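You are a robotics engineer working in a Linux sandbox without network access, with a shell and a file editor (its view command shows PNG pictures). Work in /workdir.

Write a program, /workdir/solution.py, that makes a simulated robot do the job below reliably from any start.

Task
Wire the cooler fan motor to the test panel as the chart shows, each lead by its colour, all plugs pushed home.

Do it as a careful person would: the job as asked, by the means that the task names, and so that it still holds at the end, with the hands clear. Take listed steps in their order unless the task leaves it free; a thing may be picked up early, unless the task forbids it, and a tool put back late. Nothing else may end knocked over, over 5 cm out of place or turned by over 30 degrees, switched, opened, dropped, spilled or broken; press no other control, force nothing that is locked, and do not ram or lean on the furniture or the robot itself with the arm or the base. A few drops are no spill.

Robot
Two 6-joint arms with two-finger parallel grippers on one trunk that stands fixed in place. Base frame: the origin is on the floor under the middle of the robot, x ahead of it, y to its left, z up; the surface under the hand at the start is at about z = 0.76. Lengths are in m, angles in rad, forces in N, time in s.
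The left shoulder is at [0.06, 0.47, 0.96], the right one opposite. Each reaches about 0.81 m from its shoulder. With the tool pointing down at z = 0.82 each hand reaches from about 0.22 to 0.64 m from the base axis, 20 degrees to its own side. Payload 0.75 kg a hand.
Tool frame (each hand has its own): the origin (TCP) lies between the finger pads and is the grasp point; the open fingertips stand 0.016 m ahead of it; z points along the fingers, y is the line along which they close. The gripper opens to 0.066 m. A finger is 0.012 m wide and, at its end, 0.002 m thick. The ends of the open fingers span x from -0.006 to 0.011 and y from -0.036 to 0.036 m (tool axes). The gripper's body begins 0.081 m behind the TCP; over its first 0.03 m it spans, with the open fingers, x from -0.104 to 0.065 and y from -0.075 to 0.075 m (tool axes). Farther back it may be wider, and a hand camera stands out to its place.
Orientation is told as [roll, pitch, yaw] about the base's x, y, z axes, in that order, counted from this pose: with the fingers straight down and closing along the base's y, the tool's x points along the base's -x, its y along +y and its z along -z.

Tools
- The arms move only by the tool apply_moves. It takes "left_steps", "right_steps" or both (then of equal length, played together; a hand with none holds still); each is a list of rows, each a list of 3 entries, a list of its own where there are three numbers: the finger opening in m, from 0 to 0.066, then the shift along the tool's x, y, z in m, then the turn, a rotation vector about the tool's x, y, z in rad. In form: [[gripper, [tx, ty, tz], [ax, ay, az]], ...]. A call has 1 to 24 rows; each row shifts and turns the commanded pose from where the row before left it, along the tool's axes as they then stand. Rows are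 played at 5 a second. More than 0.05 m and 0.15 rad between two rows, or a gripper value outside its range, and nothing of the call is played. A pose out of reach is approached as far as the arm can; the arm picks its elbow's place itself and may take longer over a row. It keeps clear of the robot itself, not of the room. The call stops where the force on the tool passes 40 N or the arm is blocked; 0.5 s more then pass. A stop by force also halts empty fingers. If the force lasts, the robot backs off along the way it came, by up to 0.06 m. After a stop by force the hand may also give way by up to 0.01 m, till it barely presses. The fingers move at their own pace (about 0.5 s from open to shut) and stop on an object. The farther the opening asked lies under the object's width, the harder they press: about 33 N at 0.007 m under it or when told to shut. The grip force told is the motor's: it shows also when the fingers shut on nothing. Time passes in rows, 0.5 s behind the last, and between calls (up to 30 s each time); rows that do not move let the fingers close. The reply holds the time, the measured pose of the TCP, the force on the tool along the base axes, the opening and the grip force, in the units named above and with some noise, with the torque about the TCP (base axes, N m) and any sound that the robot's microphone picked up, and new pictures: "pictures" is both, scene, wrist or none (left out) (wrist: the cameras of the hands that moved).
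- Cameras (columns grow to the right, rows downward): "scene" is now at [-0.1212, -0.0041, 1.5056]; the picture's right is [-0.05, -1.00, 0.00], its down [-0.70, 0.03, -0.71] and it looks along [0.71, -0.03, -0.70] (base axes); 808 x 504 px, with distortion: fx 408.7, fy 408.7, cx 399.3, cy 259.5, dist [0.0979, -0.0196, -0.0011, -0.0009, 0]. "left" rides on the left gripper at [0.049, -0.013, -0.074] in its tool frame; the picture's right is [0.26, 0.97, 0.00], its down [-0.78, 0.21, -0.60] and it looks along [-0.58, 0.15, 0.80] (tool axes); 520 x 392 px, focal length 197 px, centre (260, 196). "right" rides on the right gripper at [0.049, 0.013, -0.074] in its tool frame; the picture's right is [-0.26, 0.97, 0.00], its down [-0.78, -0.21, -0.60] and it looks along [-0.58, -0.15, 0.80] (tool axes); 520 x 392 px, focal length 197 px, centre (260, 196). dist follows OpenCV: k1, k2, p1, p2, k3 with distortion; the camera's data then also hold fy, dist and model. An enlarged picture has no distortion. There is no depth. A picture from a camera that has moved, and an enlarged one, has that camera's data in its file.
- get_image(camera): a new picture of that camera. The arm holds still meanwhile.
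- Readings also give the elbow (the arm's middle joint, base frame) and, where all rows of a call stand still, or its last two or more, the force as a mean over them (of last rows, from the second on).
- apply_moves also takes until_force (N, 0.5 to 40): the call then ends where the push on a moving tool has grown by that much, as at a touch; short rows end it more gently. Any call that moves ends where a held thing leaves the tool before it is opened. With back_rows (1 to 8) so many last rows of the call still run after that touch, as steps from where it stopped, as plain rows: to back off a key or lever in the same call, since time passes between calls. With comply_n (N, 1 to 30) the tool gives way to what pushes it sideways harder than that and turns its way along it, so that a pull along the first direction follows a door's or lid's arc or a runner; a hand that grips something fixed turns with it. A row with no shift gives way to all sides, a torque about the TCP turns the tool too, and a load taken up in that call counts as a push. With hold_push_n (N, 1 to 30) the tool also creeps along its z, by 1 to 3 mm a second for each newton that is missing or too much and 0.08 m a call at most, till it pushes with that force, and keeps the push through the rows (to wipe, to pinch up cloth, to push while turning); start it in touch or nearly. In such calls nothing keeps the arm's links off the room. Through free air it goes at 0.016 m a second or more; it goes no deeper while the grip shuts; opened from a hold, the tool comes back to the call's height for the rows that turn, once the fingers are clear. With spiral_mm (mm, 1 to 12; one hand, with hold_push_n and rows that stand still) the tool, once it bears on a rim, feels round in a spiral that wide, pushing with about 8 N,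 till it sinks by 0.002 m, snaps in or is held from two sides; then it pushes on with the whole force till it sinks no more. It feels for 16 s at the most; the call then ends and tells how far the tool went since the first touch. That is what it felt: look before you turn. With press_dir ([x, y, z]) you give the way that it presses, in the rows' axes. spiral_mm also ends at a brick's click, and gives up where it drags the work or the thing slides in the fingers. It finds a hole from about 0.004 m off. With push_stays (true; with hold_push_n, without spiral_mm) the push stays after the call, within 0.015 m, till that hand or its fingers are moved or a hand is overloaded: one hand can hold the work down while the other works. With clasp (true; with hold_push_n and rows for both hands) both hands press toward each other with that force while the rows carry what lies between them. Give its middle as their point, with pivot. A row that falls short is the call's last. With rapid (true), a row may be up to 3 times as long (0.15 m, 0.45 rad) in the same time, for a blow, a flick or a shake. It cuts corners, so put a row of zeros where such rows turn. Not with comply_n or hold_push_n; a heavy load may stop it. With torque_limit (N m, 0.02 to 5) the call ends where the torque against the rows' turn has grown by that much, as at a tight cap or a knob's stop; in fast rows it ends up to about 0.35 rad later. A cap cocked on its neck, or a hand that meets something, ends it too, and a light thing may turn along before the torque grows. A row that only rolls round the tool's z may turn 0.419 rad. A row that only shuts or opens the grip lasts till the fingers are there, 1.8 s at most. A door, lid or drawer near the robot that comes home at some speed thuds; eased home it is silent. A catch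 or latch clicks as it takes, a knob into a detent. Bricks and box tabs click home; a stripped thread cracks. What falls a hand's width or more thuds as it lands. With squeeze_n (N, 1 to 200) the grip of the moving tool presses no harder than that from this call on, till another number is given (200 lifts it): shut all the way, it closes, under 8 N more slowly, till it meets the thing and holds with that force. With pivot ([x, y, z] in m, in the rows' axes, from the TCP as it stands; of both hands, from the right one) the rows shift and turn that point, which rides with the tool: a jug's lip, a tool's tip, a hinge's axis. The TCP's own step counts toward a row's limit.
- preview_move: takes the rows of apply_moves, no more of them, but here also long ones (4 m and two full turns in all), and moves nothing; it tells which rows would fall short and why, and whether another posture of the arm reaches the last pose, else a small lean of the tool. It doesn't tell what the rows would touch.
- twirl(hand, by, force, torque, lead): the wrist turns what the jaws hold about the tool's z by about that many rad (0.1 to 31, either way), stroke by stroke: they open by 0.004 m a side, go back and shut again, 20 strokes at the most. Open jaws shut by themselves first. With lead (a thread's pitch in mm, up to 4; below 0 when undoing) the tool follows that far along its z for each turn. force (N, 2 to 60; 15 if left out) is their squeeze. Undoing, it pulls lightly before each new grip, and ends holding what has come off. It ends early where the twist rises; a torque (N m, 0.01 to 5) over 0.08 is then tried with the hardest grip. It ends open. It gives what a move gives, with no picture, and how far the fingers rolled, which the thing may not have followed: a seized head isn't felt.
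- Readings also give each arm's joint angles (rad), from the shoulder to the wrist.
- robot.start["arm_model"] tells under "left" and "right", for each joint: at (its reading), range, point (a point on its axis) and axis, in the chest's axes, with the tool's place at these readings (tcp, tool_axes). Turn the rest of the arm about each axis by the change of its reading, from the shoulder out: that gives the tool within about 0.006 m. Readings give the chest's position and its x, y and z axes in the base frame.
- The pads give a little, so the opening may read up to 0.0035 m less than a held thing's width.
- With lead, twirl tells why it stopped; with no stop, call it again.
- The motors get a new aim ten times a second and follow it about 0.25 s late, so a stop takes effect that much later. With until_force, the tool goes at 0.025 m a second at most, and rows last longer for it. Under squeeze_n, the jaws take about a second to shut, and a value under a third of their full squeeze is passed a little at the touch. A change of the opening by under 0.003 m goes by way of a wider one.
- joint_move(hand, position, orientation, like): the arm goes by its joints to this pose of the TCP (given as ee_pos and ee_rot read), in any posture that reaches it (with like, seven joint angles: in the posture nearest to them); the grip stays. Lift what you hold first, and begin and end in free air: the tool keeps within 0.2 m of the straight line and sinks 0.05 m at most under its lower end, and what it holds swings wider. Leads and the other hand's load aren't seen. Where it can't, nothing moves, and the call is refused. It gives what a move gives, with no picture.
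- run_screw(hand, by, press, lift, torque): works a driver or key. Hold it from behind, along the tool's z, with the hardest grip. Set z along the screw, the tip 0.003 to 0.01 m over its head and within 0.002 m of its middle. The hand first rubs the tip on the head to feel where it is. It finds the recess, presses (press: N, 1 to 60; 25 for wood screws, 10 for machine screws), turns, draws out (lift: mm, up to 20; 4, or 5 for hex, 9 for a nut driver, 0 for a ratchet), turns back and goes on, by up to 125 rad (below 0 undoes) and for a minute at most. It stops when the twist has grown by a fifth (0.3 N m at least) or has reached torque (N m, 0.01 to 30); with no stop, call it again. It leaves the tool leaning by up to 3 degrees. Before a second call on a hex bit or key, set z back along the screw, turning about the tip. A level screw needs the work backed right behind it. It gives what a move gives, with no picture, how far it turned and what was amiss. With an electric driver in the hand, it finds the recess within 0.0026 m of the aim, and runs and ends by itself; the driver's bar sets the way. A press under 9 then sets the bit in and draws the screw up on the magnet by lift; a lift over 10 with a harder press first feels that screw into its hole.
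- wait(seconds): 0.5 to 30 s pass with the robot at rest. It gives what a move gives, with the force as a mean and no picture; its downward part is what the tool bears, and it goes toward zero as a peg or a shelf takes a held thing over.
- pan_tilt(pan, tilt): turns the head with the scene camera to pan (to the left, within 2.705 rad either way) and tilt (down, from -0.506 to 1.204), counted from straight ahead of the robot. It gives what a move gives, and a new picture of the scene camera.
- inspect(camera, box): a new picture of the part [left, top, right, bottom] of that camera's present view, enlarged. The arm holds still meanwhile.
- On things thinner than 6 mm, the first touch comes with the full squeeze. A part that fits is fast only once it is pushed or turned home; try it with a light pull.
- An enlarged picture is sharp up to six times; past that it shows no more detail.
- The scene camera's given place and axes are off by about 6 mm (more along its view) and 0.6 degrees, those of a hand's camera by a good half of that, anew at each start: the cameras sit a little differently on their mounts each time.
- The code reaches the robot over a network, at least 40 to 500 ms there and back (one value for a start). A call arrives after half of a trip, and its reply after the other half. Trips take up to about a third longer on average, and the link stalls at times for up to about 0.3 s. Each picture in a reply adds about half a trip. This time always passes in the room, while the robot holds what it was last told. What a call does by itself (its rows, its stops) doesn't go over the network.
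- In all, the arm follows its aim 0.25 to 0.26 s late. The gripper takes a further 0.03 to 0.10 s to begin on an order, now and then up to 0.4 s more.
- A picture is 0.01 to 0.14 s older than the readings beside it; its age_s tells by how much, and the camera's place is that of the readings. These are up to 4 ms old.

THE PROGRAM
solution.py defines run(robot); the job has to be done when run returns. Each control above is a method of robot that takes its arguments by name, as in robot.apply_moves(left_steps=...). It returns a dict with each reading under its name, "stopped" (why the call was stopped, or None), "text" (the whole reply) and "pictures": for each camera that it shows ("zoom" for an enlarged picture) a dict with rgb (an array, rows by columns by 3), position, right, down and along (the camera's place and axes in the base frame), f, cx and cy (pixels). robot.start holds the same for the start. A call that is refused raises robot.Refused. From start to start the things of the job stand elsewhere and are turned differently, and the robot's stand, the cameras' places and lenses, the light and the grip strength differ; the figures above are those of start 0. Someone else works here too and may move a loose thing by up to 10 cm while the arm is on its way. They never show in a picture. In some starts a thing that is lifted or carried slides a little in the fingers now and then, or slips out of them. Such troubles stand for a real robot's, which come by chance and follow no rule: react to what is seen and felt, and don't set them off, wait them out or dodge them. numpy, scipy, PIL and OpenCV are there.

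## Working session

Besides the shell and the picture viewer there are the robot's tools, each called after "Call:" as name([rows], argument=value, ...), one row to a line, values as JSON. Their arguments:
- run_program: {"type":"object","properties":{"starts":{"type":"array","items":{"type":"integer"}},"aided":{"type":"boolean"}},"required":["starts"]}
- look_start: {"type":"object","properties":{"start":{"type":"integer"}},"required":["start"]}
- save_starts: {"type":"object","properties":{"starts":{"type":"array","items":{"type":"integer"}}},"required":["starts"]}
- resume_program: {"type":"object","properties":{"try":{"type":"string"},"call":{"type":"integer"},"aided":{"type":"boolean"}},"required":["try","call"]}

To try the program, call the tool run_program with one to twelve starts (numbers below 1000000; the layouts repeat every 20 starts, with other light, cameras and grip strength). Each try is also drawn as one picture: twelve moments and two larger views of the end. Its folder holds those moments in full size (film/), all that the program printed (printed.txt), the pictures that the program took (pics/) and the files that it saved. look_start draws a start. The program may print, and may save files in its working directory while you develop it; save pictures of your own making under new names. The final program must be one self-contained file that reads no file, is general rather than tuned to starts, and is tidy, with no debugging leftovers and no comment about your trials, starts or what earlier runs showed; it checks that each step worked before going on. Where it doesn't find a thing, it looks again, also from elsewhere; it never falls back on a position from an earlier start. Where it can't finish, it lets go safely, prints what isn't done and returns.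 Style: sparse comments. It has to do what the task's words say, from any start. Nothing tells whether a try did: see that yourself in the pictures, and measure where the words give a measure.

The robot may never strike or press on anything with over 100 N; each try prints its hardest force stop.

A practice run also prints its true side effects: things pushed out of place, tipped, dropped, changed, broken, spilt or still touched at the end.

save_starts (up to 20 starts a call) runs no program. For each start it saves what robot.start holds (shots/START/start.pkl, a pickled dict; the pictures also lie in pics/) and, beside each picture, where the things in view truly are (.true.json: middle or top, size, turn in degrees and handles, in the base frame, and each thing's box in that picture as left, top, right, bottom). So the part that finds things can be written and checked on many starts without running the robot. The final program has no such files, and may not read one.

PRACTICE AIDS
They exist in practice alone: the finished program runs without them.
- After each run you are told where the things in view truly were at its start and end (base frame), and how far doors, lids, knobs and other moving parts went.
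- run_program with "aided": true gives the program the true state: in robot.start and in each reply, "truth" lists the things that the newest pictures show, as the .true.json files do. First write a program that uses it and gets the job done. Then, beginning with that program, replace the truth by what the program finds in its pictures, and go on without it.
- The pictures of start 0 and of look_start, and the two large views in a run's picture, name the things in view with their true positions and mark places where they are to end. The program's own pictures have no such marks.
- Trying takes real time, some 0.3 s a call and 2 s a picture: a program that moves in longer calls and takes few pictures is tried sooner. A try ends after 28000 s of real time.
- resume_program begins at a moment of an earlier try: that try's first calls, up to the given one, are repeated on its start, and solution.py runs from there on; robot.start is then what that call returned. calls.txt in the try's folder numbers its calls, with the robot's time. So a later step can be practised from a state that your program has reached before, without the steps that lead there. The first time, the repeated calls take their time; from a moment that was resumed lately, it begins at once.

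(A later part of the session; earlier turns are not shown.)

```bash
cd /workdir; cat src/c_motion.py
```

```text
def hand_spheres(opening):
    """The hand as rows of x, y, z, radius in tool axes; the first two are the fingertips."""
    half = opening / 2
    rows = [(0.002, s * (half + y), z, r) for y, z, r in
            ((0.001, 0.009, 0.007), (0.005, -0.014, 0.011), (0.018, -0.05, 0.021)) for s in (1, -1)]
    rows += [(x, y, -0.097, 0.017) for x in (-0.02, 0.012) for y in (-0.06, -0.02, 0.02, 0.06)]
    rows += [(-0.093, y, z, 0.013) for y in (-0.011, 0.011) for z in (-0.092, -0.114)]
    rows += [(-0.06, 0, -0.108, 0.025), (0.054, 0, -0.082, 0.012), (0, 0, -0.125, 0.036), (0, 0, -0.165, 0.033),
             (0, 0, -0.2, 0.038)]
    return np.array(rows)


def box_distance(points, low, high):
    gaps = np.maximum(np.subtract(low, points), np.subtract(points, high))
    return norm(np.maximum(gaps, 0)) + np.minimum(gaps.max(-1), 0)


def post_distance(points, centre, radius, top):
    gaps = np.stack([norm(points[..., :2] - centre) - radius, points[..., 2] - top], -1)
    return norm(np.maximum(gaps, 0)) + np.minimum(gaps.max(-1), 0)


def penalty(value, enough, weight=1.0):
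    return weight * (np.maximum(enough - value, 0) / enough) ** 2


class Rig:
    """Moves the arms clear of the things on the table, and takes pictures."""
    FRICTION = np.array([0.003, 0.010, 0.007, 0.003, 0.005, 0.004])
    STIFFNESS = np.array([65.0, 280, 280, 80, 150, 10])

    def __init__(self, robot):
        self.robot, self.state = robot, robot.start
        self.arms = {hand: Arm(robot.start, hand) for hand in HANDS}
        self.world = World(self.arms)
        self.lag = {hand: np.zeros(6) for hand in HANDS}
        self.opening = {hand: 0.066 for hand in HANDS}
        self.held = {hand: None for hand in HANDS}
        self.seated = set()
        self.located, self.scene, self.views, self.table = False, None, [], None

    def joints(self, hand):
        arm, q = self.arms[hand], np.array(self.state[hand + '_joint angles'])[Arm.JOINTS]
        p, rot = arm.pose(q)
        read = Rotation.from_euler('xyz', self.state[hand + '_ee_rot']).as_matrix() @ DOWNWARD
        miss = np.r_[self.state[hand + '_ee_pos'] - p, unspin(read @ rot.T)]
        jac, weights = arm.jacobian(q), np.array([25.0] * 3 + [1.0] * 3)
        return q + np.linalg.solve(jac.T * weights @ jac + 0.1 * np.eye(6), jac.T * weights @ miss)

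    def tool(self, hand):
        return self.world.tool(hand, self.joints(hand))

    def width(self, hand):
        return self.state[hand + '_gripper_width']

    def solve(self, hand, p, rot):
        """The readings at which the tool truly stands at this pose."""
        q = self.arms[hand].inverse(p, rot)
        return q - self.world.error(hand, q)

    def body(self, hand, q, opening, held=None):
        p, rot, points, _ = self.arms[hand].forward(q)
        spheres = hand_spheres(opening)
        spheres[19, 1] = EYE[hand][1]
        if held:
            spheres = np.vstack([[[*(held.centre + s * held.axis), RADIUS] for s in (TIP - RADIUS, -HALF)], spheres])
        forearm = points[..., 4:5, :] + np.array([[0.2], [0.4], [0.6]]) * (points[..., 2:3, :] - points[..., 4:5, :])
        centres = np.concatenate([p[..., None, :] + spheres[:, :3] @ flip(rot), forearm], -2)
        return centres, np.r_[spheres[:, 3], [0.038] * 3]

    def distance(self, points, plugs=()):
        """From these points to the panel with its chart, the motor, and the plugs in the named sockets."""
        if not self.located:
            return points[..., 2] - 1.0
        found = []
        for name in ROWS:
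            origin, inward, left = self.world.frame(name)
            local = (points - origin * [1, 1, 0]) @ np.array([inward, left, UP]).T
            if name == 'panel':
                found.append(box_distance(local, [0, -0.135, 0], [0.125, 0.135, 0.834]))
                local[..., 0] -= 0.17 * (local[..., 2] - 0.834)
                found.append(box_distance(local, [0.04, -0.135, 0], [0.06, 0.135, 1.02]))
                found.append(box_distance(local, [0.04, -0.135, 0], [0.125, 0.135, 0.845]))
                found.append(box_distance(local, [0.04, -0.09, 0], [0.11, 0.09, 0.96]))
            else:
                found.append(box_distance(local, [0, -0.064, 0], [0.027, 0.064, 0.83]))
                found.append(box_distance(local, [0, -0.056, 0], [0.13, 0.056, 0.772]))
                found += [post_distance(local, [0.075, 0], r, top) for r, top in ((0.048, 0.888), (0.016, 0.9), (0.005, 0.926))]
        for name in plugs:
            inward, v = self.world.frame(name)[1], points - self.world.socket(name)
            found.append(norm(v - np.clip(v @ inward, -0.08, 0)[..., None] * inward) - RADIUS)
        return np.min(found, 0)

    def clearance(self, hand, q, opening, held=None, close=False, skip=None):
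        """Least distance of the arm from everything, for the readings q; close is for work with the fingertips."""
        centres, radii = self.body(hand, q + self.world.error(hand, q), opening, held)
        fingers = 6 if held else 4
        gaps = self.distance(centres, self.seated - {skip}) - radii
        gaps[..., :fingers] += 0.014 * close
        return np.minimum(gaps.min(-1), (centres[..., 2] - radii - TABLE)[..., fingers:].min(-1))

    def leeway(self, hand, q, opening):
        """How much nearer the robot would let the hand come to its own platform."""
        centres, radii = self.body(hand, q, opening)
        return (box_distance(centres, [-1, -1, 0], [0.153, 1, 0.815]) - radii).min(-1) - 0.032

    def strain(self, hand, q, opening, **options):
        """The cost of working in a posture; infinite where it cannot be taken."""
        slack, leeway = self.arms[hand].slack(q), self.leeway(hand, q, opening)
        clear = self.clearance(hand, q, opening, **options)
        cost = (penalty(clear, 0.022, 5) + penalty(leeway, 0.02, 3) + penalty(slack, 0.3, 1.5)
                + penalty(np.abs(q[..., 4]), 0.4, 3))
        return np.where((slack > 0.05) & (leeway > 0.001) & (clear > 0.006), cost, np.inf)

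    def rows(self, hand, path, pace):
        """Eased rows along a joint path, each leading by what the joints' friction holds back.
        At pace 0 they fill one call."""
        arm, start = self.arms[hand], self.joints(hand)
        p, rot = arm.pose(path)
        efforts = np.max([norm(np.diff(p, axis=0)) / 0.046, norm(unspin(flip(rot[:-1]) @ rot[1:])) / 0.14,
                          np.abs(np.diff(path, axis=0)).max(1) / 0.17], 0)
        marks = np.r_[0, np.cumsum(efforts + 1e-9)]
        count = int(1.5 * marks[-1] / pace) + 2 if pace else 24
        while True:
            t = np.arange(1, count + 1) / count
            aims = np.array([np.interp(marks[-1] * t * t * (3 - 2 * t), marks, column) for column in path.T]).T
            commands, lag = [start + self.lag[hand]], self.lag[hand]
            for aim, step in zip(aims, np.diff(np.vstack([start, aims]), axis=0)):
                lag = lag + (self.FRICTION * np.sign(step) - lag) * np.minimum(1, np.abs(step) / 0.001)
                commands.append(aim + lag)
            p, rot = arm.pose(np.array(commands))
            shifts, turns = apply(flip(rot[:-1]), np.diff(p, axis=0)), unspin(flip(rot[:-1]) @ rot[1:])
            if norm(shifts).max() < 0.0495 and norm(turns).max() < 0.148:
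                return [[self.opening[hand], s.tolist(), a.tolist()] for s, a in zip(shifts, turns)], commands[-1], lag
            count += 1

    def send(self, hand, rows, **options):
        try:
            self.state = self.robot.apply_moves(**{hand + '_steps': rows}, **options)
        except self.robot.Refused as refusal:
            raise Setback(f'a move was refused: {refusal}')
        if self.held[hand] and self.width(hand) < 0.005:
            self.held[hand] = None
            raise Setback('the plug slipped out of the fingers')
        return self.state

    def follow(self, hand, path, pace=1.0, **options):
        """Plays a joint path; tells whether a touch that was asked for ended it."""
        start = self.joints(hand)
        path = np.vstack([start, path])
        rows, command, lag = self.rows(hand, path, pace)
        if len(rows) > 24:
            fine = np.linspace(0, len(path) - 1, 2 * len(path) - 1)
            path = np.array([np.interp(fine, np.arange(len(path)), column) for column in path.T]).T
            half = len(path) // 2
            return self.follow(hand, path[1:half + 1], pace, **options) or self.follow(hand, path[half + 1:], pace, **options)
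        reply = self.send(hand, rows, **options)
        end = self.joints(hand)
        if reply['stopped'] and 'until_force' in options:
            self.lag[hand] = lag
            return True
        astray = norm(self.arms[hand].pose(end)[0] - self.arms[hand].pose(path[-1])[0]) > 0.03
        if reply['stopped'] or astray:
            self.lag[hand] = np.zeros(6)
            raise Setback(f'the {hand} arm did not get through')
        tracked = np.clip(command - end, -1.6 * self.FRICTION, 1.6 * self.FRICTION)
        self.lag[hand] = np.where(np.abs(end - start) > 2.5 * self.FRICTION, lag, tracked)
        return False

    def line(self, hand, p, rot=None, pace=0.6, **options):
        """Takes the tool straight to a true pose."""
        q = self.joints(hand)
        p0, rot0 = self.world.tool(hand, q)
        turn = np.zeros(3) if rot is None else unspin(rot @ rot0.T)
        path, true = [], q + self.world.error(hand, q)
        for t in np.linspace(0.125, 1, 8):
            true = self.arms[hand].nearest(p0 + t * (p - p0), spin(t * turn) @ rot0, true)
            q = true - self.world.error(hand, q)
            q = true - self.world.error(hand, q)
            path.append(q)
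        if self.arms[hand].slack(np.array(path)).min() < min(0, self.arms[hand].slack(self.joints(hand)) - 0.02):
            raise Setback(f'the {hand} arm cannot reach there')
        return self.follow(hand, path, pace, **options)

    def glide(self, hand, goal, pace):
        """Takes the TCP straight to where it stands at the readings goal, while the wrist turns evenly."""
        arm, start, t = self.arms[hand], self.joints(hand), np.linspace(0, 1, 13)[1:, None]
        p0, p1 = arm.pose(np.array([start, goal]))[0]
        self.follow(hand, arm.through(p0 + t * (p1 - p0), start + t * (goal - start)), pace)

    def shift_aim(self, hand, change):
        """Moves the joints' aim by a small step, whether or not the joints can follow."""
        aim = self.joints(hand) + self.lag[hand]
        (p0, p1), (rot0, rot1) = self.arms[hand].pose(np.array([aim, aim + change]))
        row = [self.opening[hand], (rot0.T @ (p1 - p0) / 2).tolist(), (unspin(rot0.T @ rot1) / 2).tolist()]
        reply = self.send(hand, [row, row])
        self.lag[hand] = (aim + change - self.joints(hand)) * (not reply['stopped'])
        return reply

    def travel(self, hand, goal, pace=1.0, opening=None, anchor=None, berth=0.04):
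        """Takes the arm to the readings goal along the best of many arcs; anchor is where a held lead ends."""
        arm, start, held = self.arms[hand], self.joints(hand), self.held[hand]
        if opening is not None:
            self.opening[hand] = opening
        width = max(self.opening[hand], self.width(hand))
        p0, p1 = arm.pose(np.array([start, goal]))[0]
        t = np.linspace(0, 1, 25)[:, None]
        blend = np.hstack([(1 - t) ** 3, 3 * t * (1 - t) ** 2, 3 * t * t * (1 - t), t ** 3])

        def shortfall(gaps):
            ends = np.minimum(gaps[:, :1] + 0.3 * t.T, gaps[:, -1:] + 0.3 * (1 - t.T))
            return np.maximum(np.minimum(berth, ends) - gaps, 0).max(1)

        def best(lifts, backs, outs, timings):
            points, shares = [], []
            for lift, back, out, timing in product(lifts, backs, outs, timings):
                offset = np.array([-back, SIDE[hand] * out, lift])
                controls = np.array([p0, p0 + 0.15 * (p1 - p0) + offset, p1 - 0.15 * (p1 - p0) + offset, p1])
                if lift:
                    controls[1:3, 2] = np.maximum(controls[1:3, 2], max(p0[2], p1[2]))
                points.append(blend @ controls)
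                shares.append(t ** timing if timing >= 1 else 1 - (1 - t) ** (1 / timing))
            points, guess = np.array(points), start + t * (goal - start) + 0 * np.array(shares)
            guess[..., 3:] = (start + np.array(shares) * (goal - start))[..., 3:]
            paths = arm.through(points, guess)
            clear, leeway = self.clearance(hand, paths, width, held), self.leeway(hand, paths, width)
            short = shortfall(clear)
            if held:
                short += 0.5 * shortfall(self.distance(points * [1, 1, 0] + (TABLE + 0.02) * UP))
            if anchor is not None:
                far = norm(points - anchor)
                short += 0.3 * (far.max(1) - far[:, [0, -1]].max(1))
            faults = (np.maximum(np.minimum(0.01, leeway[:, [0, -1]].min(1) - 0.001) - leeway.min(1), 0)
                      + norm(arm.pose(paths)[0] - points).max(1) + 0.1 * np.maximum(-arm.slack(paths).min(1), 0))
            cost = (norm(np.diff(points, axis=1)).sum(1) + 0.1 * norm(np.diff(paths, axis=1)).sum(1) + 20 * short
                    + 600 * short ** 2 + 100 * faults)
            return paths[cost.argmin()], (short + faults)[cost.argmin()]

        path, fault = best((0, 0.04), (0, 0.05), (0,), (1,))
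        if fault > 0.004:
            path, fault = best((0, 0.05, 0.12, 0.22), (0, 0.07, 0.16), (0, 0.1, 0.22), (0.4, 1, 2.5))
        self.follow(hand, path[1:], pace)

    def grip(self, hand, opening):
        self.opening[hand] = opening
        if opening > 0:
            self.held[hand] = None
        self.send(hand, [[opening, [0, 0, 0], [0, 0, 0]]])

    def rest(self, hand):
        return self.solve(hand, np.array([0.29, 0.44 * SIDE[hand], 1.1]), DOWNWARD)

    def park(self, hand):
        if norm(self.joints(hand) - self.rest(hand)) > 0.15:
            self.travel(hand, self.rest(hand))

    def glance(self, hand):
        q = self.joints(hand)
        self.world.arrive(hand, q)
        return self.world.settle(View(self.robot.get_image(camera=hand)['pictures'][hand], hand, q, self.width(hand)))

    def zoom(self, hand, point, power):
        """An enlarged picture from a hand's camera, centred near a point."""
        q, first = self.joints(hand), self.robot.start['pictures'][hand]
        self.world.arrive(hand, q)
        p, rot = self.world.tool(hand, q)
        p0, rot0 = self.arms[hand].pose(self.arms[hand].at)
        place = p0 + rot0 @ ((point - p) @ rot - self.world.x[self.world.part[hand, 'mount']][:3])
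        box = zoom_box(View(first).project(place), first, power)
        return self.world.settle(View(self.robot.inspect(camera=hand, box=box)['pictures']['zoom'], hand, q, self.width(hand)))


def zoom_box(pixel, picture, power):
    size = np.array(picture['rgb'].shape[1::-1])
    half = size / (2 * power)
    middle = np.clip(pixel, half, size - half)
    return [int(round(v)) for v in (*(middle - half), *(middle + half))]
```

```bash
cd /workdir; cat src/d_plan.py
```

```text
Plan = namedtuple('Plan', 'cost hand tilt skew plug socket')
TILTS = np.radians([10, 16, 21, 26, 31, 36])
SKEWS = np.radians([-36, -24, -12, 0, 12, 24, 36])
ROLLS = np.radians([-40, -30, -20, -10, 0, 10, 20, 30, 40])
JAW, RELEASE, HOVER, PIN = 0.026, 0.02, 0.07, TIP - HALF
# Before a socket the plug waits low and nose up, so that its wire stays off the robot's platform.
WAITING = dict(gap=0.025, rise=0.04, nose=0.2)


def mesh(*values):
    return [a.ravel() for a in np.meshgrid(*values, indexing='ij')]


def flat(points, z=0.0):
    return points * [1, 1, 0] + np.multiply.outer(z, UP)


def grasp_pose(centre, yaw, tilt):
    """The tool with its fingertips on the table, to either side of a lying plug."""
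    ahead = 0.006 * np.cos(tilt) + 0.016 * np.sin(tilt) - 0.007
    height = 0.011 * np.sin(tilt) + 0.016 * np.cos(tilt)
    return flat(centre, TABLE + height) - np.asarray(ahead)[..., None] * heading(yaw), stance(yaw, tilt)


def usual_hold(tilt):
    p, rot = grasp_pose(np.zeros(3), 0.0, tilt)
    return Plug(apply(flip(rot), (TABLE + RADIUS) * UP - p), rot[..., 0, :], 0.0)


class Scout(Rig):
    """Finds the motor, the panel and the plugs."""

    def overlook(self, point, focal=1150):
        box = zoom_box(View(self.scene).project(point), self.scene, focal / self.scene['f'])
        return self.world.settle(View(self.robot.inspect(camera='scene', box=box)['pictures']['zoom']))

    def hidden(self, points, margin=0.0):
        """Whether the motor or the panel stands between the head camera and these points."""
        rays = self.views[0].place - points
        steps = np.arange(0, 0.27, 0.01)[:, None] * (rays / rays[..., 2:])[..., None, :]
        return self.distance(points[..., None, :] + steps).min(-1) < margin

    def locate(self, views, units=ROWS):
        """Brings the poses of the units up to date; tells whether their free sockets were all found."""
        discs, complete = [dark_discs(view) for view in views], True
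        for name in units:
            free = [socket for socket in ROWS[name][0] if socket not in self.seated]
            enough = min(len(free), max(3, len(free) - 2))
            found = [self.world.match(view, blobs, free) if self.located else {} for view, blobs in zip(views, discs)]
            if max(map(len, found)) < enough:
                rows = [find_row(view, blobs, name, free) for view, blobs in zip(views, discs) if len(blobs)]
                pose, hits = max(rows, key=lambda row: len(row[1]), default=(None, {}))
                if len(hits) >= max(enough, 3):
                    self.world.reset(name, pose)
                    found = [self.world.match(view, blobs, free) for view, blobs in zip(views, discs)]
            complete &= max(map(len, found)) >= enough
            for i, view in enumerate(views):
                if len(found[i]) >= min(2, len(free)):
                    self.world.learn(view, found[i])
                    used = np.array(list(found[i].values())).reshape(-1, 1, 2)
                    discs[i] = discs[i][np.all(norm(discs[i][:, :2] - used) > 1, 0)]
        return complete

    def look(self):
        for hand in HANDS:
            self.park(hand)
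        for tilt, x in ((0.9, 0.42), (0.75, 0.55), (1.05, 0.35)):
            if self.scene is None:
                self.state = self.robot.pan_tilt(pan=0.0, tilt=tilt)
                self.scene = self.state['pictures']['scene']
            self.views = [self.overlook(np.array([x, y, TABLE])) for y in (0, 0.3, -0.3)]
            if self.locate(self.views) or self.located:
                self.located = True
                self.table = TableMap([self.world.settle(view) for view in self.views], self.hidden)
                return
            self.scene = None
        raise Setback('the sockets of the motor and the panel are not to be seen')

    def socketed(self, view, name):
        """Fits the plug that should sit in a socket."""
        inward = self.world.frame(name)[1]
        start = Plug(self.world.socket(name) - HALF * inward, inward, 0)
        looks = ('black', 'grey', 'dark') if COLOUR[name] == 'black' else (COLOUR[name],)
        fits = [fit_plug(view, look, start, level_frame(inward), [0.004, 0.003, 0.0003, 0.03, 0.005]) for look in looks]
        return max(fits, key=lambda fit: fit.score)

    def loose_plugs(self, colour, views):
        found = [plug for view in views for plug in lying_plugs(view, colour, TableMap.LOW + 0.04, TableMap.HIGH - 0.04)
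                 if plug.score > 0.6 and self.distance(plug.centre) > 0.008
                 and (view.hand or not self.hidden(plug.centre) and self.table.around(plug.centre) > 0.4)]
        plugs = []
        for plug in sorted(found, key=lambda plug: -plug.score):
            if all(norm(plug.centre - other.centre) > 0.011 for other in plugs):
                plugs.append(plug)
        return plugs[:len(set(CHART[colour]) - self.seated)]

    def calibrate(self, hand):
        """Shows the sockets to a hand's camera from several sides, to learn where that arm truly stands."""
        views = []
        for swing, dip, far in ((55, 38, 0.34), (25, 58, 0.27), (0, 48, 0.23)):
            origin, inward, left = self.world.frame('panel')
            more, turn, aside = mesh((0, 0.03, 0.06), np.radians([0, 10, 20]), (0.06, 0.1, 0.14))
            yaw, dip = bearing(inward) - SIDE[hand] * (np.radians(swing) + turn), np.radians(dip)
            rot = stance(yaw, np.pi / 2 - dip - 0.2)
            eye = origin + SIDE[hand] * aside[:, None] * left - (far + more)[:, None] * (np.cos(dip) * heading(yaw) - np.sin(dip) * UP)
            q = self.solve(hand, eye - rot @ EYE[hand], rot)
            cost = (self.strain(hand, q, 0.066) + penalty(self.clearance(hand, q, 0.066), 0.05, 8)
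                    + 5 * more + turn + 3 * np.abs(aside - 0.08) + 0.3 * norm(q - self.joints(hand)))
            if np.isfinite(cost.min()):
                self.travel(hand, q[cost.argmin()], opening=0.066)
                views.append(self.glance(hand))
                self.sight(views[-1], 3)
        for side in (1, -1) if views else ():
            corner, pixel, clarity = fingertip([self.world.settle(view) for view in views], side)
            if clarity > 0.25:
                self.world.learn_mount(views[-1], corner, pixel)

    def sight(self, view, least):
        """Takes in the free sockets that a hand's camera shows."""
        found = self.world.match(view, dark_discs(view), [name for name in OWNER if name not in self.seated])
        if len(found) < least:
            return {}
        self.world.learn(view, found)
        return found


class Planner(Scout):
    """Chooses arm, grasp and posture."""

    def facing(self, name, held, roll, gap, rise=0.0, nose=0.0):
        """The tool with a held plug in line with a socket and its tip this far before the face."""
        _, inward, left = self.world.frame(name)
        rot = stance(bearing(inward), np.arcsin(held.axis[..., 2]), roll)
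        rot = spin(-nose * left) @ between(apply(rot, held.axis), inward) @ rot
        return self.world.socket(name) - gap * inward + rise * UP - apply(rot, held.centre + TIP * held.axis), rot

    def insertions(self, hand, name, held, roll):
        """The cost of each way into a socket, and the readings at which it begins."""
        seat, front, waiting = (self.solve(hand, *self.facing(name, held, roll, **where))
                                for where in (dict(gap=-PIN), dict(gap=0.024), WAITING))
        cost = (self.strain(hand, seat, RELEASE, close=True, skip=name) + penalty(self.arms[hand].bend(seat), 1.2, 14)
                + sum(self.strain(hand, q, 0.01, close=True, skip=name) for q in (front, waiting)) / 2)
        return cost + 1.5 * roll ** 2 + 3 * np.maximum(norm(seat - waiting) + norm(seat - front) - 1.0, 0), waiting

    def grasps(self, hand, centre, yaw, tilt):
        """The cost of each way to grasp a lying plug, and the readings at which it begins."""
        p, rot = grasp_pose(centre, yaw, tilt)
        low, high = self.solve(hand, p, rot), self.solve(hand, p + HOVER * UP, rot)
        spheres = hand_spheres(JAW)[2:]
        undersides = p[..., None, :] + spheres[:, :3] @ flip(rot) - spheres[:, 3:] * UP
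        crowding = (self.table.may_be_filled(undersides) * ramp(undersides[..., 2], 0.88, 0.8)).max(-1)
        return (self.strain(hand, low, JAW, close=True) + self.strain(hand, high, JAW) / 2 + 4 * crowding
                + 3 * np.maximum(norm(high - low) - 0.7, 0)), high

    def entangled(self, colour, plug):
        """Whether other wires lie where the fingers close."""
        points = plug.centre + patch(range(-14, 10, 3), (-14, -11, -8, 8, 11, 14)) @ level_frame(plug.axis)[:2]
        return any(self.table.at(layer, points).sum() > 2 for other, layer in self.table.leads.items()
                   if other not in (colour, 'black'))

    def plan(self, plug, socket, hands=HANDS):
        """The best way to take a lying plug to a socket, or with no socket just to pick it up."""
        plans, dip = [], -np.arcsin(plug.axis[2])
        for hand in hands:
            tilt, skew = mesh(TILTS, SKEWS)
            cost, q = self.grasps(hand, plug.centre, bearing(plug.axis) + skew, tilt - dip)
            cost = cost + 4 * (tilt - 0.45) ** 2 + 6 * skew ** 2 + 0.1 * norm(q - self.rest(hand))
            if socket:
                held_tilt, roll = mesh(TILTS, ROLLS)
                after, goal = self.insertions(hand, socket, usual_hold(held_tilt), roll)
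                cost += np.where(tilt[:, None] == held_tilt, after + 0.04 * norm(q[:, None] - goal) ** 2, np.inf).min(1)
            i = cost.argmin()
            plans.append(Plan(cost[i], hand, tilt[i] - dip, skew[i], plug, socket))
        return min(plans, key=lambda plan: plan.cost)

    def mouth(self, name):
        """Where the wire leaves a plug in this socket."""
        return self.world.socket(name) - 0.045 * self.world.frame(name)[1]

    def spots(self):
        """Open places on the table, with a cost for how narrow each is."""
        x, y = mesh(np.arange(0.23, 0.56, 0.015), np.arange(-0.44, 0.45, 0.025))
        points = np.stack([x, y, 0 * x + TABLE + RADIUS], -1)
        taken = ~self.table.bare | np.any(list(self.table.leads.values()), 0)
        room = self.table.at(self.table.room(taken), points)
        keep = (self.table.around(points) > 0.6) & (self.distance(points, self.seated) > 0.045)
        return points[keep], penalty(room[keep], 0.035, 4)

    def onward(self, centres, yaws, socket):
        """The cost of taking plugs that lay like this to a socket."""
        costs = []
        for hand, tilt in product(HANDS, TILTS[[2, 3, 4]]):
            after, goal = self.insertions(hand, socket, usual_hold(tilt), ROLLS)
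            if np.isfinite(after.min()):
                cost, q = self.grasps(hand, centres, yaws, tilt + 0 * yaws)
                costs.append(cost + (after + 0.04 * norm(q[:, None] - goal) ** 2).min(1))
        return np.min(costs + [np.full(len(centres), np.inf)], 0)

    def choose(self, colour, plugs):
        """The next step with a lead; a plug that no arm can take to its socket is moved."""
        free = [name for name in CHART[colour] if name not in self.seated]
        plans = []
        for plug in plugs:
            doubt = 3 * self.entangled(colour, plug) + 4 * max(0.85 - plug.score, 0)
            crossed = np.cross(plug.axis, sum(other.centre - plug.centre for other in plugs)) @ UP * self.run_of(colour)[1] < 0
            for name in free + [None]:
                plan = self.plan(plug, name)
                plans.append(plan._replace(cost=plan.cost + doubt + (crossed + 7 * (name != free[0]) if name else 12)))
        return min(plans, key=lambda plan: plan.cost)

    def run_of(self, colour):
        first, second = map(self.world.socket, CHART[colour])
        return second - first

    def front(self, points, depth):
        """These points, set at a depth before the faces of the motor and the panel."""
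        points = flat(points, SOCKET_Z)
        ahead = np.arange(0.6, 0.2, -0.004)
        lines = points[..., None, :] * [0, 1, 1] + ahead[:, None] * [1, 0, 0]
        first = np.where(self.distance(lines) < depth, ahead, points[..., :1] - depth).min(-1)
        return points * [0, 1, 1] + first[..., None] * [1, 0, 0]

    def landings(self, colour, name, shift):
        """Places for a lead's free plug while the other goes into this socket, the best first."""
        other = next(other for other in CHART[colour] if other != name)
        start, span = self.world.socket(name), self.world.socket(other) - self.world.socket(name)
        beyond = [far for far in ((self.world.socket(taken) - start) @ unit(span) for taken in self.seated) if far > norm(span)]
        reach = min([0.6 * LENGTH[colour]] + [far - 0.045 for far in beyond]) - abs(shift)
        points = start + np.maximum(reach - 0.018 * np.arange(10), 0.05)[:, None] * unit(span)
        return self.front(points, np.clip(self.world.socket(other)[0] - 0.27, 0.05, 0.075) + shift / 2)

    def lift_spots(self, point, ahead):
        """Places over which to lift a lead whose plug was taken here, the best first."""
        behind = flat(point - 0.08 * ahead)
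        return behind + np.linspace(0, 0.6, 5)[:, None] * (np.array([0.3, behind[1], 0]) - behind)

    def aloft(self, hand, colour, spots, yaw):
        """The readings at which a held lead's free plug hangs clear over one of the spots (the first if
        it can), and those at which that plug stands on the table."""
        index, turn, nose, height = mesh(range(len(spots)), np.radians(np.arange(-90, 91, 15)),
                                         np.radians(np.arange(20, 71, 10)), (0.09, 0.05))
        touch = TABLE + LENGTH[colour] + 0.07 - 0.055 * (1 - np.sin(nose))
        p = flat(spots[index], touch) + 0.06 * np.cos(nose)[:, None] * heading(yaw + turn)
        rot = stance(yaw + turn, np.arcsin(self.held[hand].axis[2]) + nose)
        high, low = self.solve(hand, p + np.outer(height, UP), rot), self.solve(hand, p - 0.02 * UP, rot)
        cost = (self.strain(hand, high, 0.01) + self.strain(hand, low, 0.01) + 2 * turn ** 2 + 2 * (nose - 0.9) ** 2
                + 0.5 * index - 50 * height + 0.2 * norm(high - self.joints(hand)) ** 2 + norm(high - low) ** 2)
        if not np.isfinite(cost.min()):
            raise Setback(f'the {hand} arm cannot lift the {colour} lead clear')
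        return high[cost.argmin()], low[cost.argmin()]

    def drawn_out(self, hand, colour, name, end):
        """The readings at which a held lead lies stretched from its other end past this socket."""
        (_, inward, left), held = self.world.frame(name), self.held[hand]
        p, rot = self.facing(name, held, 0.0, **WAITING)
        side = np.sign((p - end) @ left)
        cramped = ramp(p[0] - LENGTH[colour] / 4, 0.22, 0.18)
        spare = cramped * max(LENGTH[colour] - 0.08 - abs((p - end) @ left), 0)
        share, turn, rise, nose = mesh((1, 0.7, 0.4, 0), (0, 0.3, 0.6), (0.01, 0.03, 0.06), (0.2, 0.4, 0.6))
        q = self.solve(hand, p + np.outer(side * spare * share, left) + np.outer(rise, UP),
                       stance(bearing(inward) + side * turn * cramped, np.arcsin(held.axis[2]) + nose))
        return q[np.argmin(self.strain(hand, q, 0.01) + 6 * (1 - share) - turn + 15 * rise - nose)]
```

```bash
cd /workdir; cat src/e_job.py; cat dev/tail.py; cat dev/build.sh
```

```text
class Job(Planner):
    """Picks the plugs up and pushes them home."""

    def __init__(self, robot):
        super().__init__(robot)
        self.hangs = dict.fromkeys(CHART, 0)

    def spot(self, hand, colour, plug, reach):
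        """Finds a lying plug again with the hand's camera."""
        view = self.zoom(hand, plug.centre, 1.6)
        found = [other for other in lying_plugs(view, colour, plug.centre - reach, plug.centre + reach)
                 if other.score > 0.55 and other.axis @ unit(flat(plug.axis)) > 0.85]
        if not found:
            raise Setback(f'the {colour} plug is not where it was seen')
        return propped(view, colour, min(found, key=lambda other: norm(other.centre - plug.centre) - 0.04 * other.score))

    def touch_down(self, hand, p, rot):
        """Lowers the tool until it meets the table, which is expected at p."""
        for _ in range(3):
            before = self.tool(hand)[0][2]
            touched = self.line(hand, p - 0.012 * UP, rot, until_force=6)
            height = self.tool(hand)[0][2]
            if touched and (height < p[2] + 0.002 or before - height < 0.002):
                break
        return height - p[2]

    def examine(self, hand, colour):
        """Measures how the plug sits between the fingers."""
        (p, rot), held = self.tool(hand), self.held[hand]
        view = self.zoom(hand, p + rot @ (held.centre + 0.012 * held.axis), 2.4)
        fit = held_plug(view, colour, held)
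        if fit.score > max(0.5, min(held.score - 0.15, 0.7)):
            self.held[hand] = held = fit
        proud = HALF + (held.centre - [-0.006, 0, 0.016]) @ held.axis
        if not 0.001 < proud < 0.025 or not 0.05 < held.axis[2] < 0.75:
            raise Setback(f'the {colour} plug sits badly in the fingers')
        return view

    def pick(self, colour, plan):
        hand, plug = plan.hand, plan.plug

        def pose(rise):
            p, rot = grasp_pose(plug.centre, bearing(plug.axis) + plan.skew, plan.tilt)
            return p + rise * UP, rot

        self.travel(hand, self.solve(hand, *pose(HOVER)), opening=JAW)
        for reach in (0.025, 0.012, 0.012):
            plug = self.spot(hand, colour, plug, reach)
            turned = abs(plug.axis[2] - plan.plug.axis[2]) > 0.07
            if turned:
                better = self.plan(plug, plan.socket, [hand])
                plan = better if np.isfinite(better.cost) else plan._replace(plug=plug)
            if reach < 0.02 and not turned:
                break
            self.line(hand, *pose(0.024))
        if norm(self.tool(hand)[0] - pose(0.024)[0]) > 0.003:
            self.line(hand, *pose(0.016))
        if self.touch_down(hand, *pose(0)) > 0.008:
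            raise Setback('the fingers came down on something')
        self.take(hand, colour, usual_hold(plan.tilt - np.arcsin(plug.axis[2])))
        self.line(hand, *pose(0.045))
        self.examine(hand, colour)

    def take(self, hand, colour, hold):
        self.grip(hand, 0.0)
        if not 0.0075 < self.width(hand) < 0.0118:
            raise Setback(f'the fingers did not close on the {colour} plug alone')
        self.held[hand] = hold

    def unplug(self, name):
        """Draws a plug out of its socket; tells which hand has it."""
        colour, hold = COLOUR[name], usual_hold(0.45)
        ways = {hand: self.insertions(hand, name, hold, ROLLS) for hand in HANDS}
        hand = min(HANDS, key=lambda hand: ways[hand][0].min())
        cost, q = ways[hand]
        roll, inward = ROLLS[cost.argmin()], self.world.frame(name)[1]
        self.travel(hand, q[cost.argmin()], opening=RELEASE + 0.004)
        for rise in (0.03, 0.016):
            self.line(hand, *self.facing(name, hold, roll, -PIN, rise))
            view = self.zoom(hand, self.world.socket(name) - HALF * inward, 1.6)
            plug = self.socketed(view, name)
            if plug.score > 0.5:
                self.world.loosen(OWNER[name], [0.001, 0.001, 0.005])
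                self.world.learn(view, {name: view.project(plug.centre + HALF * inward)}, 0.0006)
        self.line(hand, *self.facing(name, hold, roll, -PIN), pace=0.3)
        self.take(hand, colour, hold)
        self.seated.discard(name)
        self.back_off(hand, 0.04)
        self.world.loosen(OWNER[name], [0.004, 0.002, 0.03])
        self.examine(hand, colour)
        return hand

    def lay(self, hand, colour):
        """Puts the held plug down where it can be taken to its socket."""
        held, free = self.held[hand], [name for name in CHART[colour] if name not in self.seated]
        anchor, here = self.anchor(colour), self.tool(hand)[0]
        centres, cost = self.spots()
        cost += 5 * norm(centres - here)
        if anchor is not None:
            cost += penalty(LENGTH[colour] - norm(centres - anchor), 0.13, 30)
        index, yaw = mesh(np.argsort(cost)[:120], np.radians(np.arange(-150, 151, 30)))
        tilt = np.clip(np.arcsin(held.axis[2]), 0.1, 0.7)
        own, q = self.grasps(hand, centres[index], yaw, tilt + 0 * yaw)
        cost = cost[index] + own + 0.2 * norm(q - self.joints(hand)) ** 2
        few = np.argsort(cost)[:500]
        i = few[np.argmin(cost[few] + np.minimum(self.onward(centres[index[few]], yaw[few], free[0]), 20))]
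        if np.isfinite(cost[i]):
            self.travel(hand, q[i], anchor=anchor)
            self.touch_down(hand, *grasp_pose(centres[index[i]], yaw[i], tilt))
        self.let_go(hand)

    def let_go(self, hand, opening=JAW):
        self.grip(hand, opening)
        p, rot = self.tool(hand)
        self.line(hand, p - 0.03 * rot[:, 2] + 0.025 * UP)

    def anchor(self, colour):
        return next((self.mouth(name) for name in CHART[colour] if name in self.seated), None)

    def hang(self, hand, colour, name, shift):
        """Carries a lead hanging free, and lays it out from near its second socket past its first."""
        p, rot = self.tool(hand)
        ahead = unit(flat(rot @ self.held[hand].axis))
        self.line(hand, flat(p - 0.04 * ahead, TABLE + 0.15), pace=1.0)
        high, low = self.aloft(hand, colour, self.lift_spots(p, ahead), bearing(ahead))
        self.travel(hand, low)
        self.glide(hand, high, 0.25)
        self.peek(hand, colour, 'lifted')
        high, low = self.aloft(hand, colour, self.landings(colour, name, shift), bearing(self.world.frame(name)[1]))
        self.travel(hand, high, pace=0)
        self.peek(hand, colour, 'hanging')
        self.glide(hand, low, 0)
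        self.peek(hand, colour, 'touch')
        self.glide(hand, self.drawn_out(hand, colour, name, self.tool(hand)[0]), 0.6)
        self.peek(hand, colour, 'laid')

    def approach(self, hand, name):
        """The roll with which to enter a socket, and the readings at which to wait before it."""
        cost, q = self.insertions(hand, name, self.held[hand], ROLLS)
        i = np.argmin(cost + 0.04 * norm(q - self.joints(hand)) ** 2)
        if not np.isfinite(cost[i]):
            raise Setback(f'the plug cannot be brought to {name} as it is held')
        return ROLLS[i], q[i]

    def aim(self, hand, colour, name, roll, gap, reach):
        """Holds the plug just before a socket and measures both; tells whether the socket was seen."""
        p, rot = self.facing(name, self.held[hand], roll, gap)
        self.line(hand, p - 0.25 * EYE[hand][1] * rot[:, 1] * (gap + 0.01) / 0.03, rot)
        view = self.examine(hand, colour)
        centre, share = fit_disc(view, self.world.socket(name), self.world.frame(name)[2], reach)
        if share > 0.25:
            self.world.learn(view, {name: view.project(centre)}, 0.0004)
        return share > 0.25

    def tip(self, hand, name):
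        """Where the held plug's tip stands from a socket: inward, to the left and up."""
        (p, rot), held = self.tool(hand), self.held[hand]
        return level_frame(self.world.frame(name)[1]) @ (p + rot @ (held.centre + TIP * held.axis) - self.world.socket(name))

    def push(self, hand, name, roll, rise):
        """Feeds the pin in, steering the hand back on the axis at every step; tells whether it snapped home."""
        self.line(hand, *self.facing(name, self.held[hand], roll, 0.007, rise), pace=0.3)
        frame, slack = level_frame(self.world.frame(name)[1]), self.lag[hand]
        tip, idle, free, stuck = self.tip(hand, name), self.state[hand + '_force'] @ frame[0], 1.0, 0
        for _ in range(32):
            inside = tip[0] > 0.003
            astray = tip[1:] - np.clip(tip[1:], -0.0015, 0.0015) if inside else tip[1:] - [0, rise]
            step = np.r_[0.0005 + 0.002 * free, -0.8 * astray] @ frame
            load = (1 - free) * (2.5 if inside else 1.5 if stuck < 3 else 0) * frame[0]
            jac = self.arms[hand].jacobian(self.joints(hand))
            reply = self.shift_aim(hand, np.linalg.solve(jac, np.r_[step, 0, 0, 0]) + load @ jac[:3] / self.STIFFNESS)
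            before, tip, force = tip, self.tip(hand, name), reply[hand + '_force'] @ frame[0]
            if tip[0] < -0.002:
                idle = force
            else:
                free = ramp(tip[0] - before[0], 0.0003, 0.002)
                stuck += free < 0.5
            home = 'snap' in str(reply.get('heard'))
            if (home or reply['stopped'] or idle - force > 24 or tip[0] > PIN + 0.004 or norm(tip[1:]) > 0.005
                    or tip[0] < 0.003 and (stuck > 5 or idle - force > 10)):
                break
        self.shift_aim(hand, np.clip(slack, -self.FRICTION, self.FRICTION) - self.lag[hand])
        return home

    def back_off(self, hand, distance):
        p, rot = self.tool(hand)
        self.line(hand, p - distance * rot @ self.held[hand].axis, pace=0.3)

    def insert(self, hand, colour, name):
        roll, q = self.approach(hand, name)
        self.travel(hand, q, pace=0.7, anchor=self.anchor(colour), berth=0.02)
        self.peek(hand, colour, 'waiting')
        self.world.loosen(OWNER[name], [0.001, 0.001, 0.005])
        self.sight(self.glance(hand), 1)
        for rise in (0.0003, 0.0008, -0.001, 0.0003, 0.002, -0.002, 0.0008):
            seen = [self.aim(hand, colour, name, roll, gap, reach) for gap, reach in ((0.024, 0.008), (0.014, 0.004))]
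            if not any(seen):
                break
            home = self.push(hand, name, roll, rise)
            self.world.loosen(OWNER[name], [0.001, 0.001, 0.01])
            if home:
                self.seated.add(name)
                self.let_go(hand, RELEASE)
                return
            self.back_off(hand, 0.03)
        raise Setback(f'the {colour} plug did not go into {name}')

    def advance(self, colour, misses):
        """Does the next thing that this lead needs."""
        plugs = self.loose_plugs(colour, self.views)
        plan = self.choose(colour, plugs) if plugs else None
        taken = [name for name in CHART[colour] if name in self.seated]
        if taken and (plan is None or not np.isfinite(plan.cost) or misses % 3 == 2):
            hand, name, stays = self.unplug(taken[0]), taken[0], False
        elif plan is None or not np.isfinite(plan.cost):
            raise Setback(f'no hand can get at a loose {colour} plug')
        else:
            self.pick(colour, plan)
            hand, name = plan.hand, plan.socket
            if name is None:
                return self.lay(hand, colour)
            way = unit(self.run_of(colour)) * (1 if name == CHART[colour][0] else -1)
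            offsets = [plug.centre - self.mouth(name) for plug in plugs if plug is not plan.plug]
            stays = taken or any(offset @ way > 0.06 and norm(offset) < 0.9 * LENGTH[colour] for offset in offsets)
        if not stays:
            self.approach(hand, name)
            self.hang(hand, colour, name, (0, 0.03, -0.02)[self.hangs[colour] % 3])
            self.hangs[colour] += 1
        self.insert(hand, colour, name)

    def recover(self, colour):
        for hand in HANDS:
            try:
                if self.held[hand]:
                    self.lay(hand, colour)
                elif self.tool(hand)[0][2] < 0.83:
                    self.let_go(hand)
            except Setback as trouble:
                print(trouble)

    def work(self):
        self.look()
        for hand in HANDS:
            self.calibrate(hand)
            self.park(hand)
        steps, misses = dict.fromkeys(CHART, 0), dict.fromkeys(CHART, 0)
        while True:
            self.look()
            todo = [colour for colour, names in CHART.items() if not self.seated.issuperset(names) and steps[colour] < 7]
            if not todo:
                return
            colour = todo[0]
            steps[colour] += 1
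            try:
                self.advance(colour, misses[colour])
                misses[colour] = 0
            except Setback as trouble:
                print(trouble)
                misses[colour] += 1
                self.recover(colour)


def run(robot):
    job = Job(robot)
    job.work()
    for colour, names in CHART.items():
        for name in names:
            if name not in job.seated:
                print(f'Not done: the {colour} lead is not plugged into {name}.')


import pickle, traceback, time as _time
np.set_printoptions(precision=4, suppress=True, linewidth=200)
TRACE = []
def _short(v):
    if isinstance(v, Plug): return 'Plug(%s,%s,%.2f)' % (np.round(np.asarray(v.centre) * 1e3, 1), np.round(v.axis, 2), v.score)
    if isinstance(v, Plan): return 'Plan(%.1f %s t%.0f s%.0f %s %s)' % (v.cost, v.hand, np.degrees(v.tilt), np.degrees(v.skew), _short(v.plug), v.socket)
    if isinstance(v, View): return 'view'
    if isinstance(v, dict): return '{%s}' % ','.join(map(str, v))
    if isinstance(v, (list, tuple)): return '(%s)' % ', '.join(map(_short, v))
    if isinstance(v, np.ndarray): return 'R' if v.shape == (3, 3) else str(v) if v.size < 7 else 'arr'
    if isinstance(v, float): return '%.4f' % v
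    return str(v)
class Recorder:
    def __init__(s, robot):
        s.robot, s.log, s.start, s.Refused = robot, [], robot.start, robot.Refused
    def __getattr__(s, name):
        def call(**k):
            try: r = getattr(s.robot, name)(**k)
            except s.Refused as e:
                s.log.append((name, k, str(e))); raise
            s.log.append((name, k, dict(r, pictures={c: dict(p, rgb=cv2.imencode('.png', p['rgb'])[1]) for c, p in r.get('pictures', {}).items()})))
            if r.get('stopped') or r.get('heard') or 'as far as the arm' in r['text']:
                TRACE.append('%4d   ! %s %s %s' % (len(s.log), str(r.get('stopped'))[:110], r.get('heard'), 'SHORT' if 'as far as the arm' in r['text'] else ''))
            return r
        return call
REC = [None]
def _traced(owner, name, enter=False):
    f = owner[name] if isinstance(owner, dict) else getattr(owner, name)
    def g(*a, **k):
        args = a if isinstance(owner, dict) else a[1:]
        if enter: TRACE.append('%4d > %s %s' % (len(REC[0].log), name, _short(args)))
        try: r = f(*a, **k)
        except Setback as e:
            TRACE.append('%4d   %s SETBACK %s' % (len(REC[0].log), name, e)); raise
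        if not enter: TRACE.append('%4d   %s %s -> %s' % (len(REC[0].log), name, _short(args), _short(r)))
        return r
    if isinstance(owner, dict): owner[name] = g
    else: setattr(owner, name, g)
for _n in ('look', 'calibrate', 'pick', 'hang', 'lay', 'insert', 'recover', 'dangle', 'reseat', 'unplug', 'search', 'drag'):
    if hasattr(Job, _n): _traced(Job, _n, True)
for _n in ('locate', 'loose_plugs', 'choose', 'socketed', 'spot', 'touch_down', 'sight', 'approach', 'push', 'depth'):
    if hasattr(Job, _n): _traced(Job, _n)
for _n in ('held_plug', 'fit_disc', 'fingertip'): _traced(globals(), _n)
_run = run
def run(robot):
    REC[0] = rec = Recorder(robot)
    try: _run(rec)
    except Exception as e: TRACE.append(traceback.format_exc()); print("CRASH", repr(e))
    finally:
        if type(robot).__name__ not in ('Fake', 'Replay'):
            pickle.dump((rec.start, rec.log), open('log.pkl', 'wb')); open('trace.txt', 'w').write('\n'.join(TRACE) + '\n')
_shift = Job.shift_aim
NOW = {}
def shift_aim(self, hand, change):
    r = _shift(self, hand, change); name = NOW['name']; B = level_frame(self.world.frame(name)[1])
    T = [t for t in r.get('truth', []) if t['name'] == NOW['colour'] + ' banana plug' and norm(np.array(t['centre']) - self.tool(hand)[0]) < 0.025]
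    TRACE.append('%4d      tip %s F %s %s' % (len(REC[0].log), (self.tip(hand, name) * 1e3).round(1), (B @ r[hand + '_force']).round(1), [t['tilt'] for t in T]))
    return r
Job.shift_aim = shift_aim
_insert = Job.insert
def insert(self, hand, colour, name):
    NOW.update(name=name, colour=colour); return _insert(self, hand, colour, name)
Job.insert = insert
_look = Job.look
def look(self):
    _look(self); T = {}
    for n, k, r in REC[0].log[-3:]:
        for t in r.get('truth', []):
            if 'plug' in t['name']: T[t['name'][:3], tuple(t['centre'])] = t
    o, n, l = self.world.frame('panel')
    TRACE.append('%4d   TRUTH ' % len(REC[0].log) + ' '.join('%s(%d,%d,%d|%d)' % (k[0], *(1e3 * (np.array(k[1]) - [0, 0, .76])), t['tilt']) for k, t in sorted(T.items())))
Job.look = look
def peek(self, hand, colour, tag):
    self.overlook(np.array([self.world.socket('N')[0] - 0.08, 0.06, 0.78]), 900)
    T = [t for t in REC[0].log[-1][2].get('truth', []) if t['name'] == colour + ' banana plug']
    p, rot = self.tool(hand)
    TRACE.append('%4d   PEEK %s tcp (%d,%d,%d) yaw %d tilt %d ' % (len(REC[0].log), tag, *(1e3 * (p - [0, 0, .76])), np.degrees(bearing(rot @ [-1, 0, 1])), np.degrees(np.arccos(-rot[2, 2]))) + ' '.join('(%d,%d,%d|%d|%d)' % (*(1e3 * (np.array(t['centre']) - [0, 0, .76])), t['tilt'], t['yaw']) for t in T if norm(np.array(t['centre']) - p) > 0.03))
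Job.peek = peek
#!/bin/sh
cd /workdir
if [ "$1" = final ]; then cat src/[a-e]_*.py > solution.py; else cat src/[a-e]_*.py dev/tail.py > solution.py; fi
python3 -m py_compile solution.py && wc -l solution.py
```

View /workdir/start0/pics/000_scene.png

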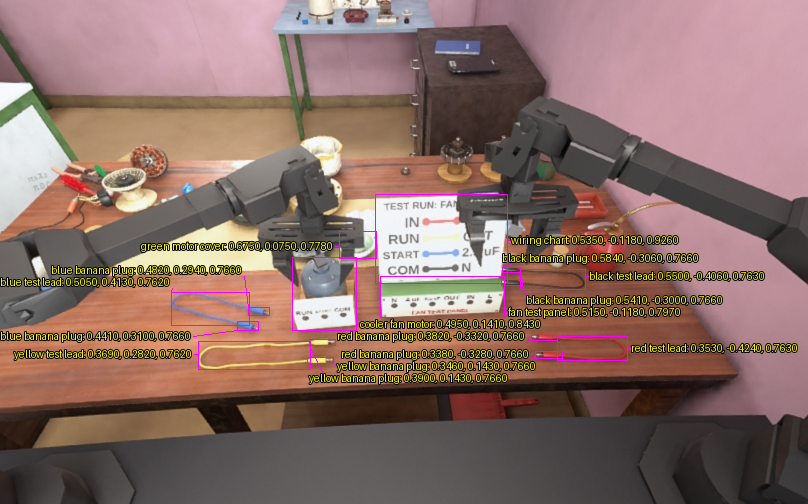

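```bash
cd /workdir; ls runs | tail -30; cat dev/end.py dev/leads.py dev/lg.py dev/tr.sh; python3 dev/end.py 015 2 800 22 33 29 36
```

```text
008_start4
009_start0
009_start12
009_start2
010_start0
010_start12
010_start13
010_start2
011_start0
011_start12
011_start13
011_start2
012_start0
012_start12
012_start7
013_start0
013_start12
013_start13
013_start2
014_start12
014_start13
014_start2
014_start6
014_start8
015_start21
015_start22
015_start26
015_start29
015_start33
015_start36
import sys,glob; sys.path.insert(0,'dev')
from lg import *
ims=[]
for d in sorted(glob.glob('runs/%s_*'%sys.argv[1])):
    if len(sys.argv)>4 and d[14:] not in sys.argv[4:]: continue
    st,L=load(d[5:]); idx=[i+1 for i,(n,k,r) in enumerate(L) if n=='inspect' and k.get('camera')=='scene']
    w=[(L[i-1][1]['box'][2]-L[i-1][1]['box'][0]) for i in idx]
    j=[n for n in range(len(idx)-2) if idx[n+2]==idx[n]+2][-1]
    ims.append((pic(L,idx[j]),d[14:]))
mont(ims,int(sys.argv[2]),int(sys.argv[3]))
import sys,glob; sys.path.insert(0,'dev')
from lg import *
for d in sys.argv[1:]:
    st,L=load(d); T={}
    for n,k,r in L[-3:]:
        for t in r.get('truth',[]):
            if 'test lead' in t['name']: T[t['name']]=t
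    for t in T.values(): print(d[9:],{k:v for k,v in t.items() if k not in('box',)})
import pickle,cv2,numpy as np,sys
def load(run):
    import glob
    d=glob.glob(f'/workdir/runs/{run}')[0] if '_' in run else None
    s,L=pickle.load(open(d+'/log.pkl','rb')); return s,L
def pic(L,i):
    p=list(L[i-1][2]['pictures'].values())[0]; return cv2.imdecode(p['rgb'],1)[:,:,::-1].copy()
def mont(ims,cols,w,out='/workdir/pics/a.png'):
    h=max(int(i.shape[0]*w/i.shape[1]) for i,_ in ims); T=[]
    for i,t in ims:
        c=np.zeros((h,w,3),np.uint8); j=cv2.resize(i,(w,int(i.shape[0]*w/i.shape[1])),interpolation=cv2.INTER_AREA); c[:j.shape[0]]=j; cv2.putText(c,str(t),(3,14),0,0.5,(0,255,0),1); T.append(c)
    while len(T)%cols: T.append(T[0]*0)
    cv2.imwrite(out,np.vstack([np.hstack(T[k:k+cols]) for k in range(0,len(T),cols)]))
if __name__=='__main__':
    cols,w=int(sys.argv[1]),int(sys.argv[2]); ims=[]
    for a in sys.argv[3:]:
        if '_' in a: s,L=load(a); name=a[9:]
        elif '-' in a:
            lo,hi=map(int,a.split('-')); ims+=[(pic(L,i),f'{name}:{i}') for i in range(lo,min(hi,len(L))+1) if not isinstance(L[i-1][2],str) and L[i-1][2]['pictures']]
        else: ims.append((pic(L,int(a)),f'{name}:{a}'))
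    mont(ims,cols,w)
#!/bin/sh
# tr.sh run from to
awk -v a=${2:-20} -v b=${3:-99999} '$1+0>=a && $1+0<=b' /workdir/runs/$1/trace.txt | grep -v "  locate\|fingertip\|  spot (\|force on the tool changed\|choose" | sed 's/(view, [a-z]*, Plug([^)]*))//; s/fit_disc (view, \(\[[^]]*\]\), \[[^]]*\],/disc \1/; s/(view, view, view)//; s/  */ /g; s/\[ /[/g' | cut -c1-${W:-130}
```

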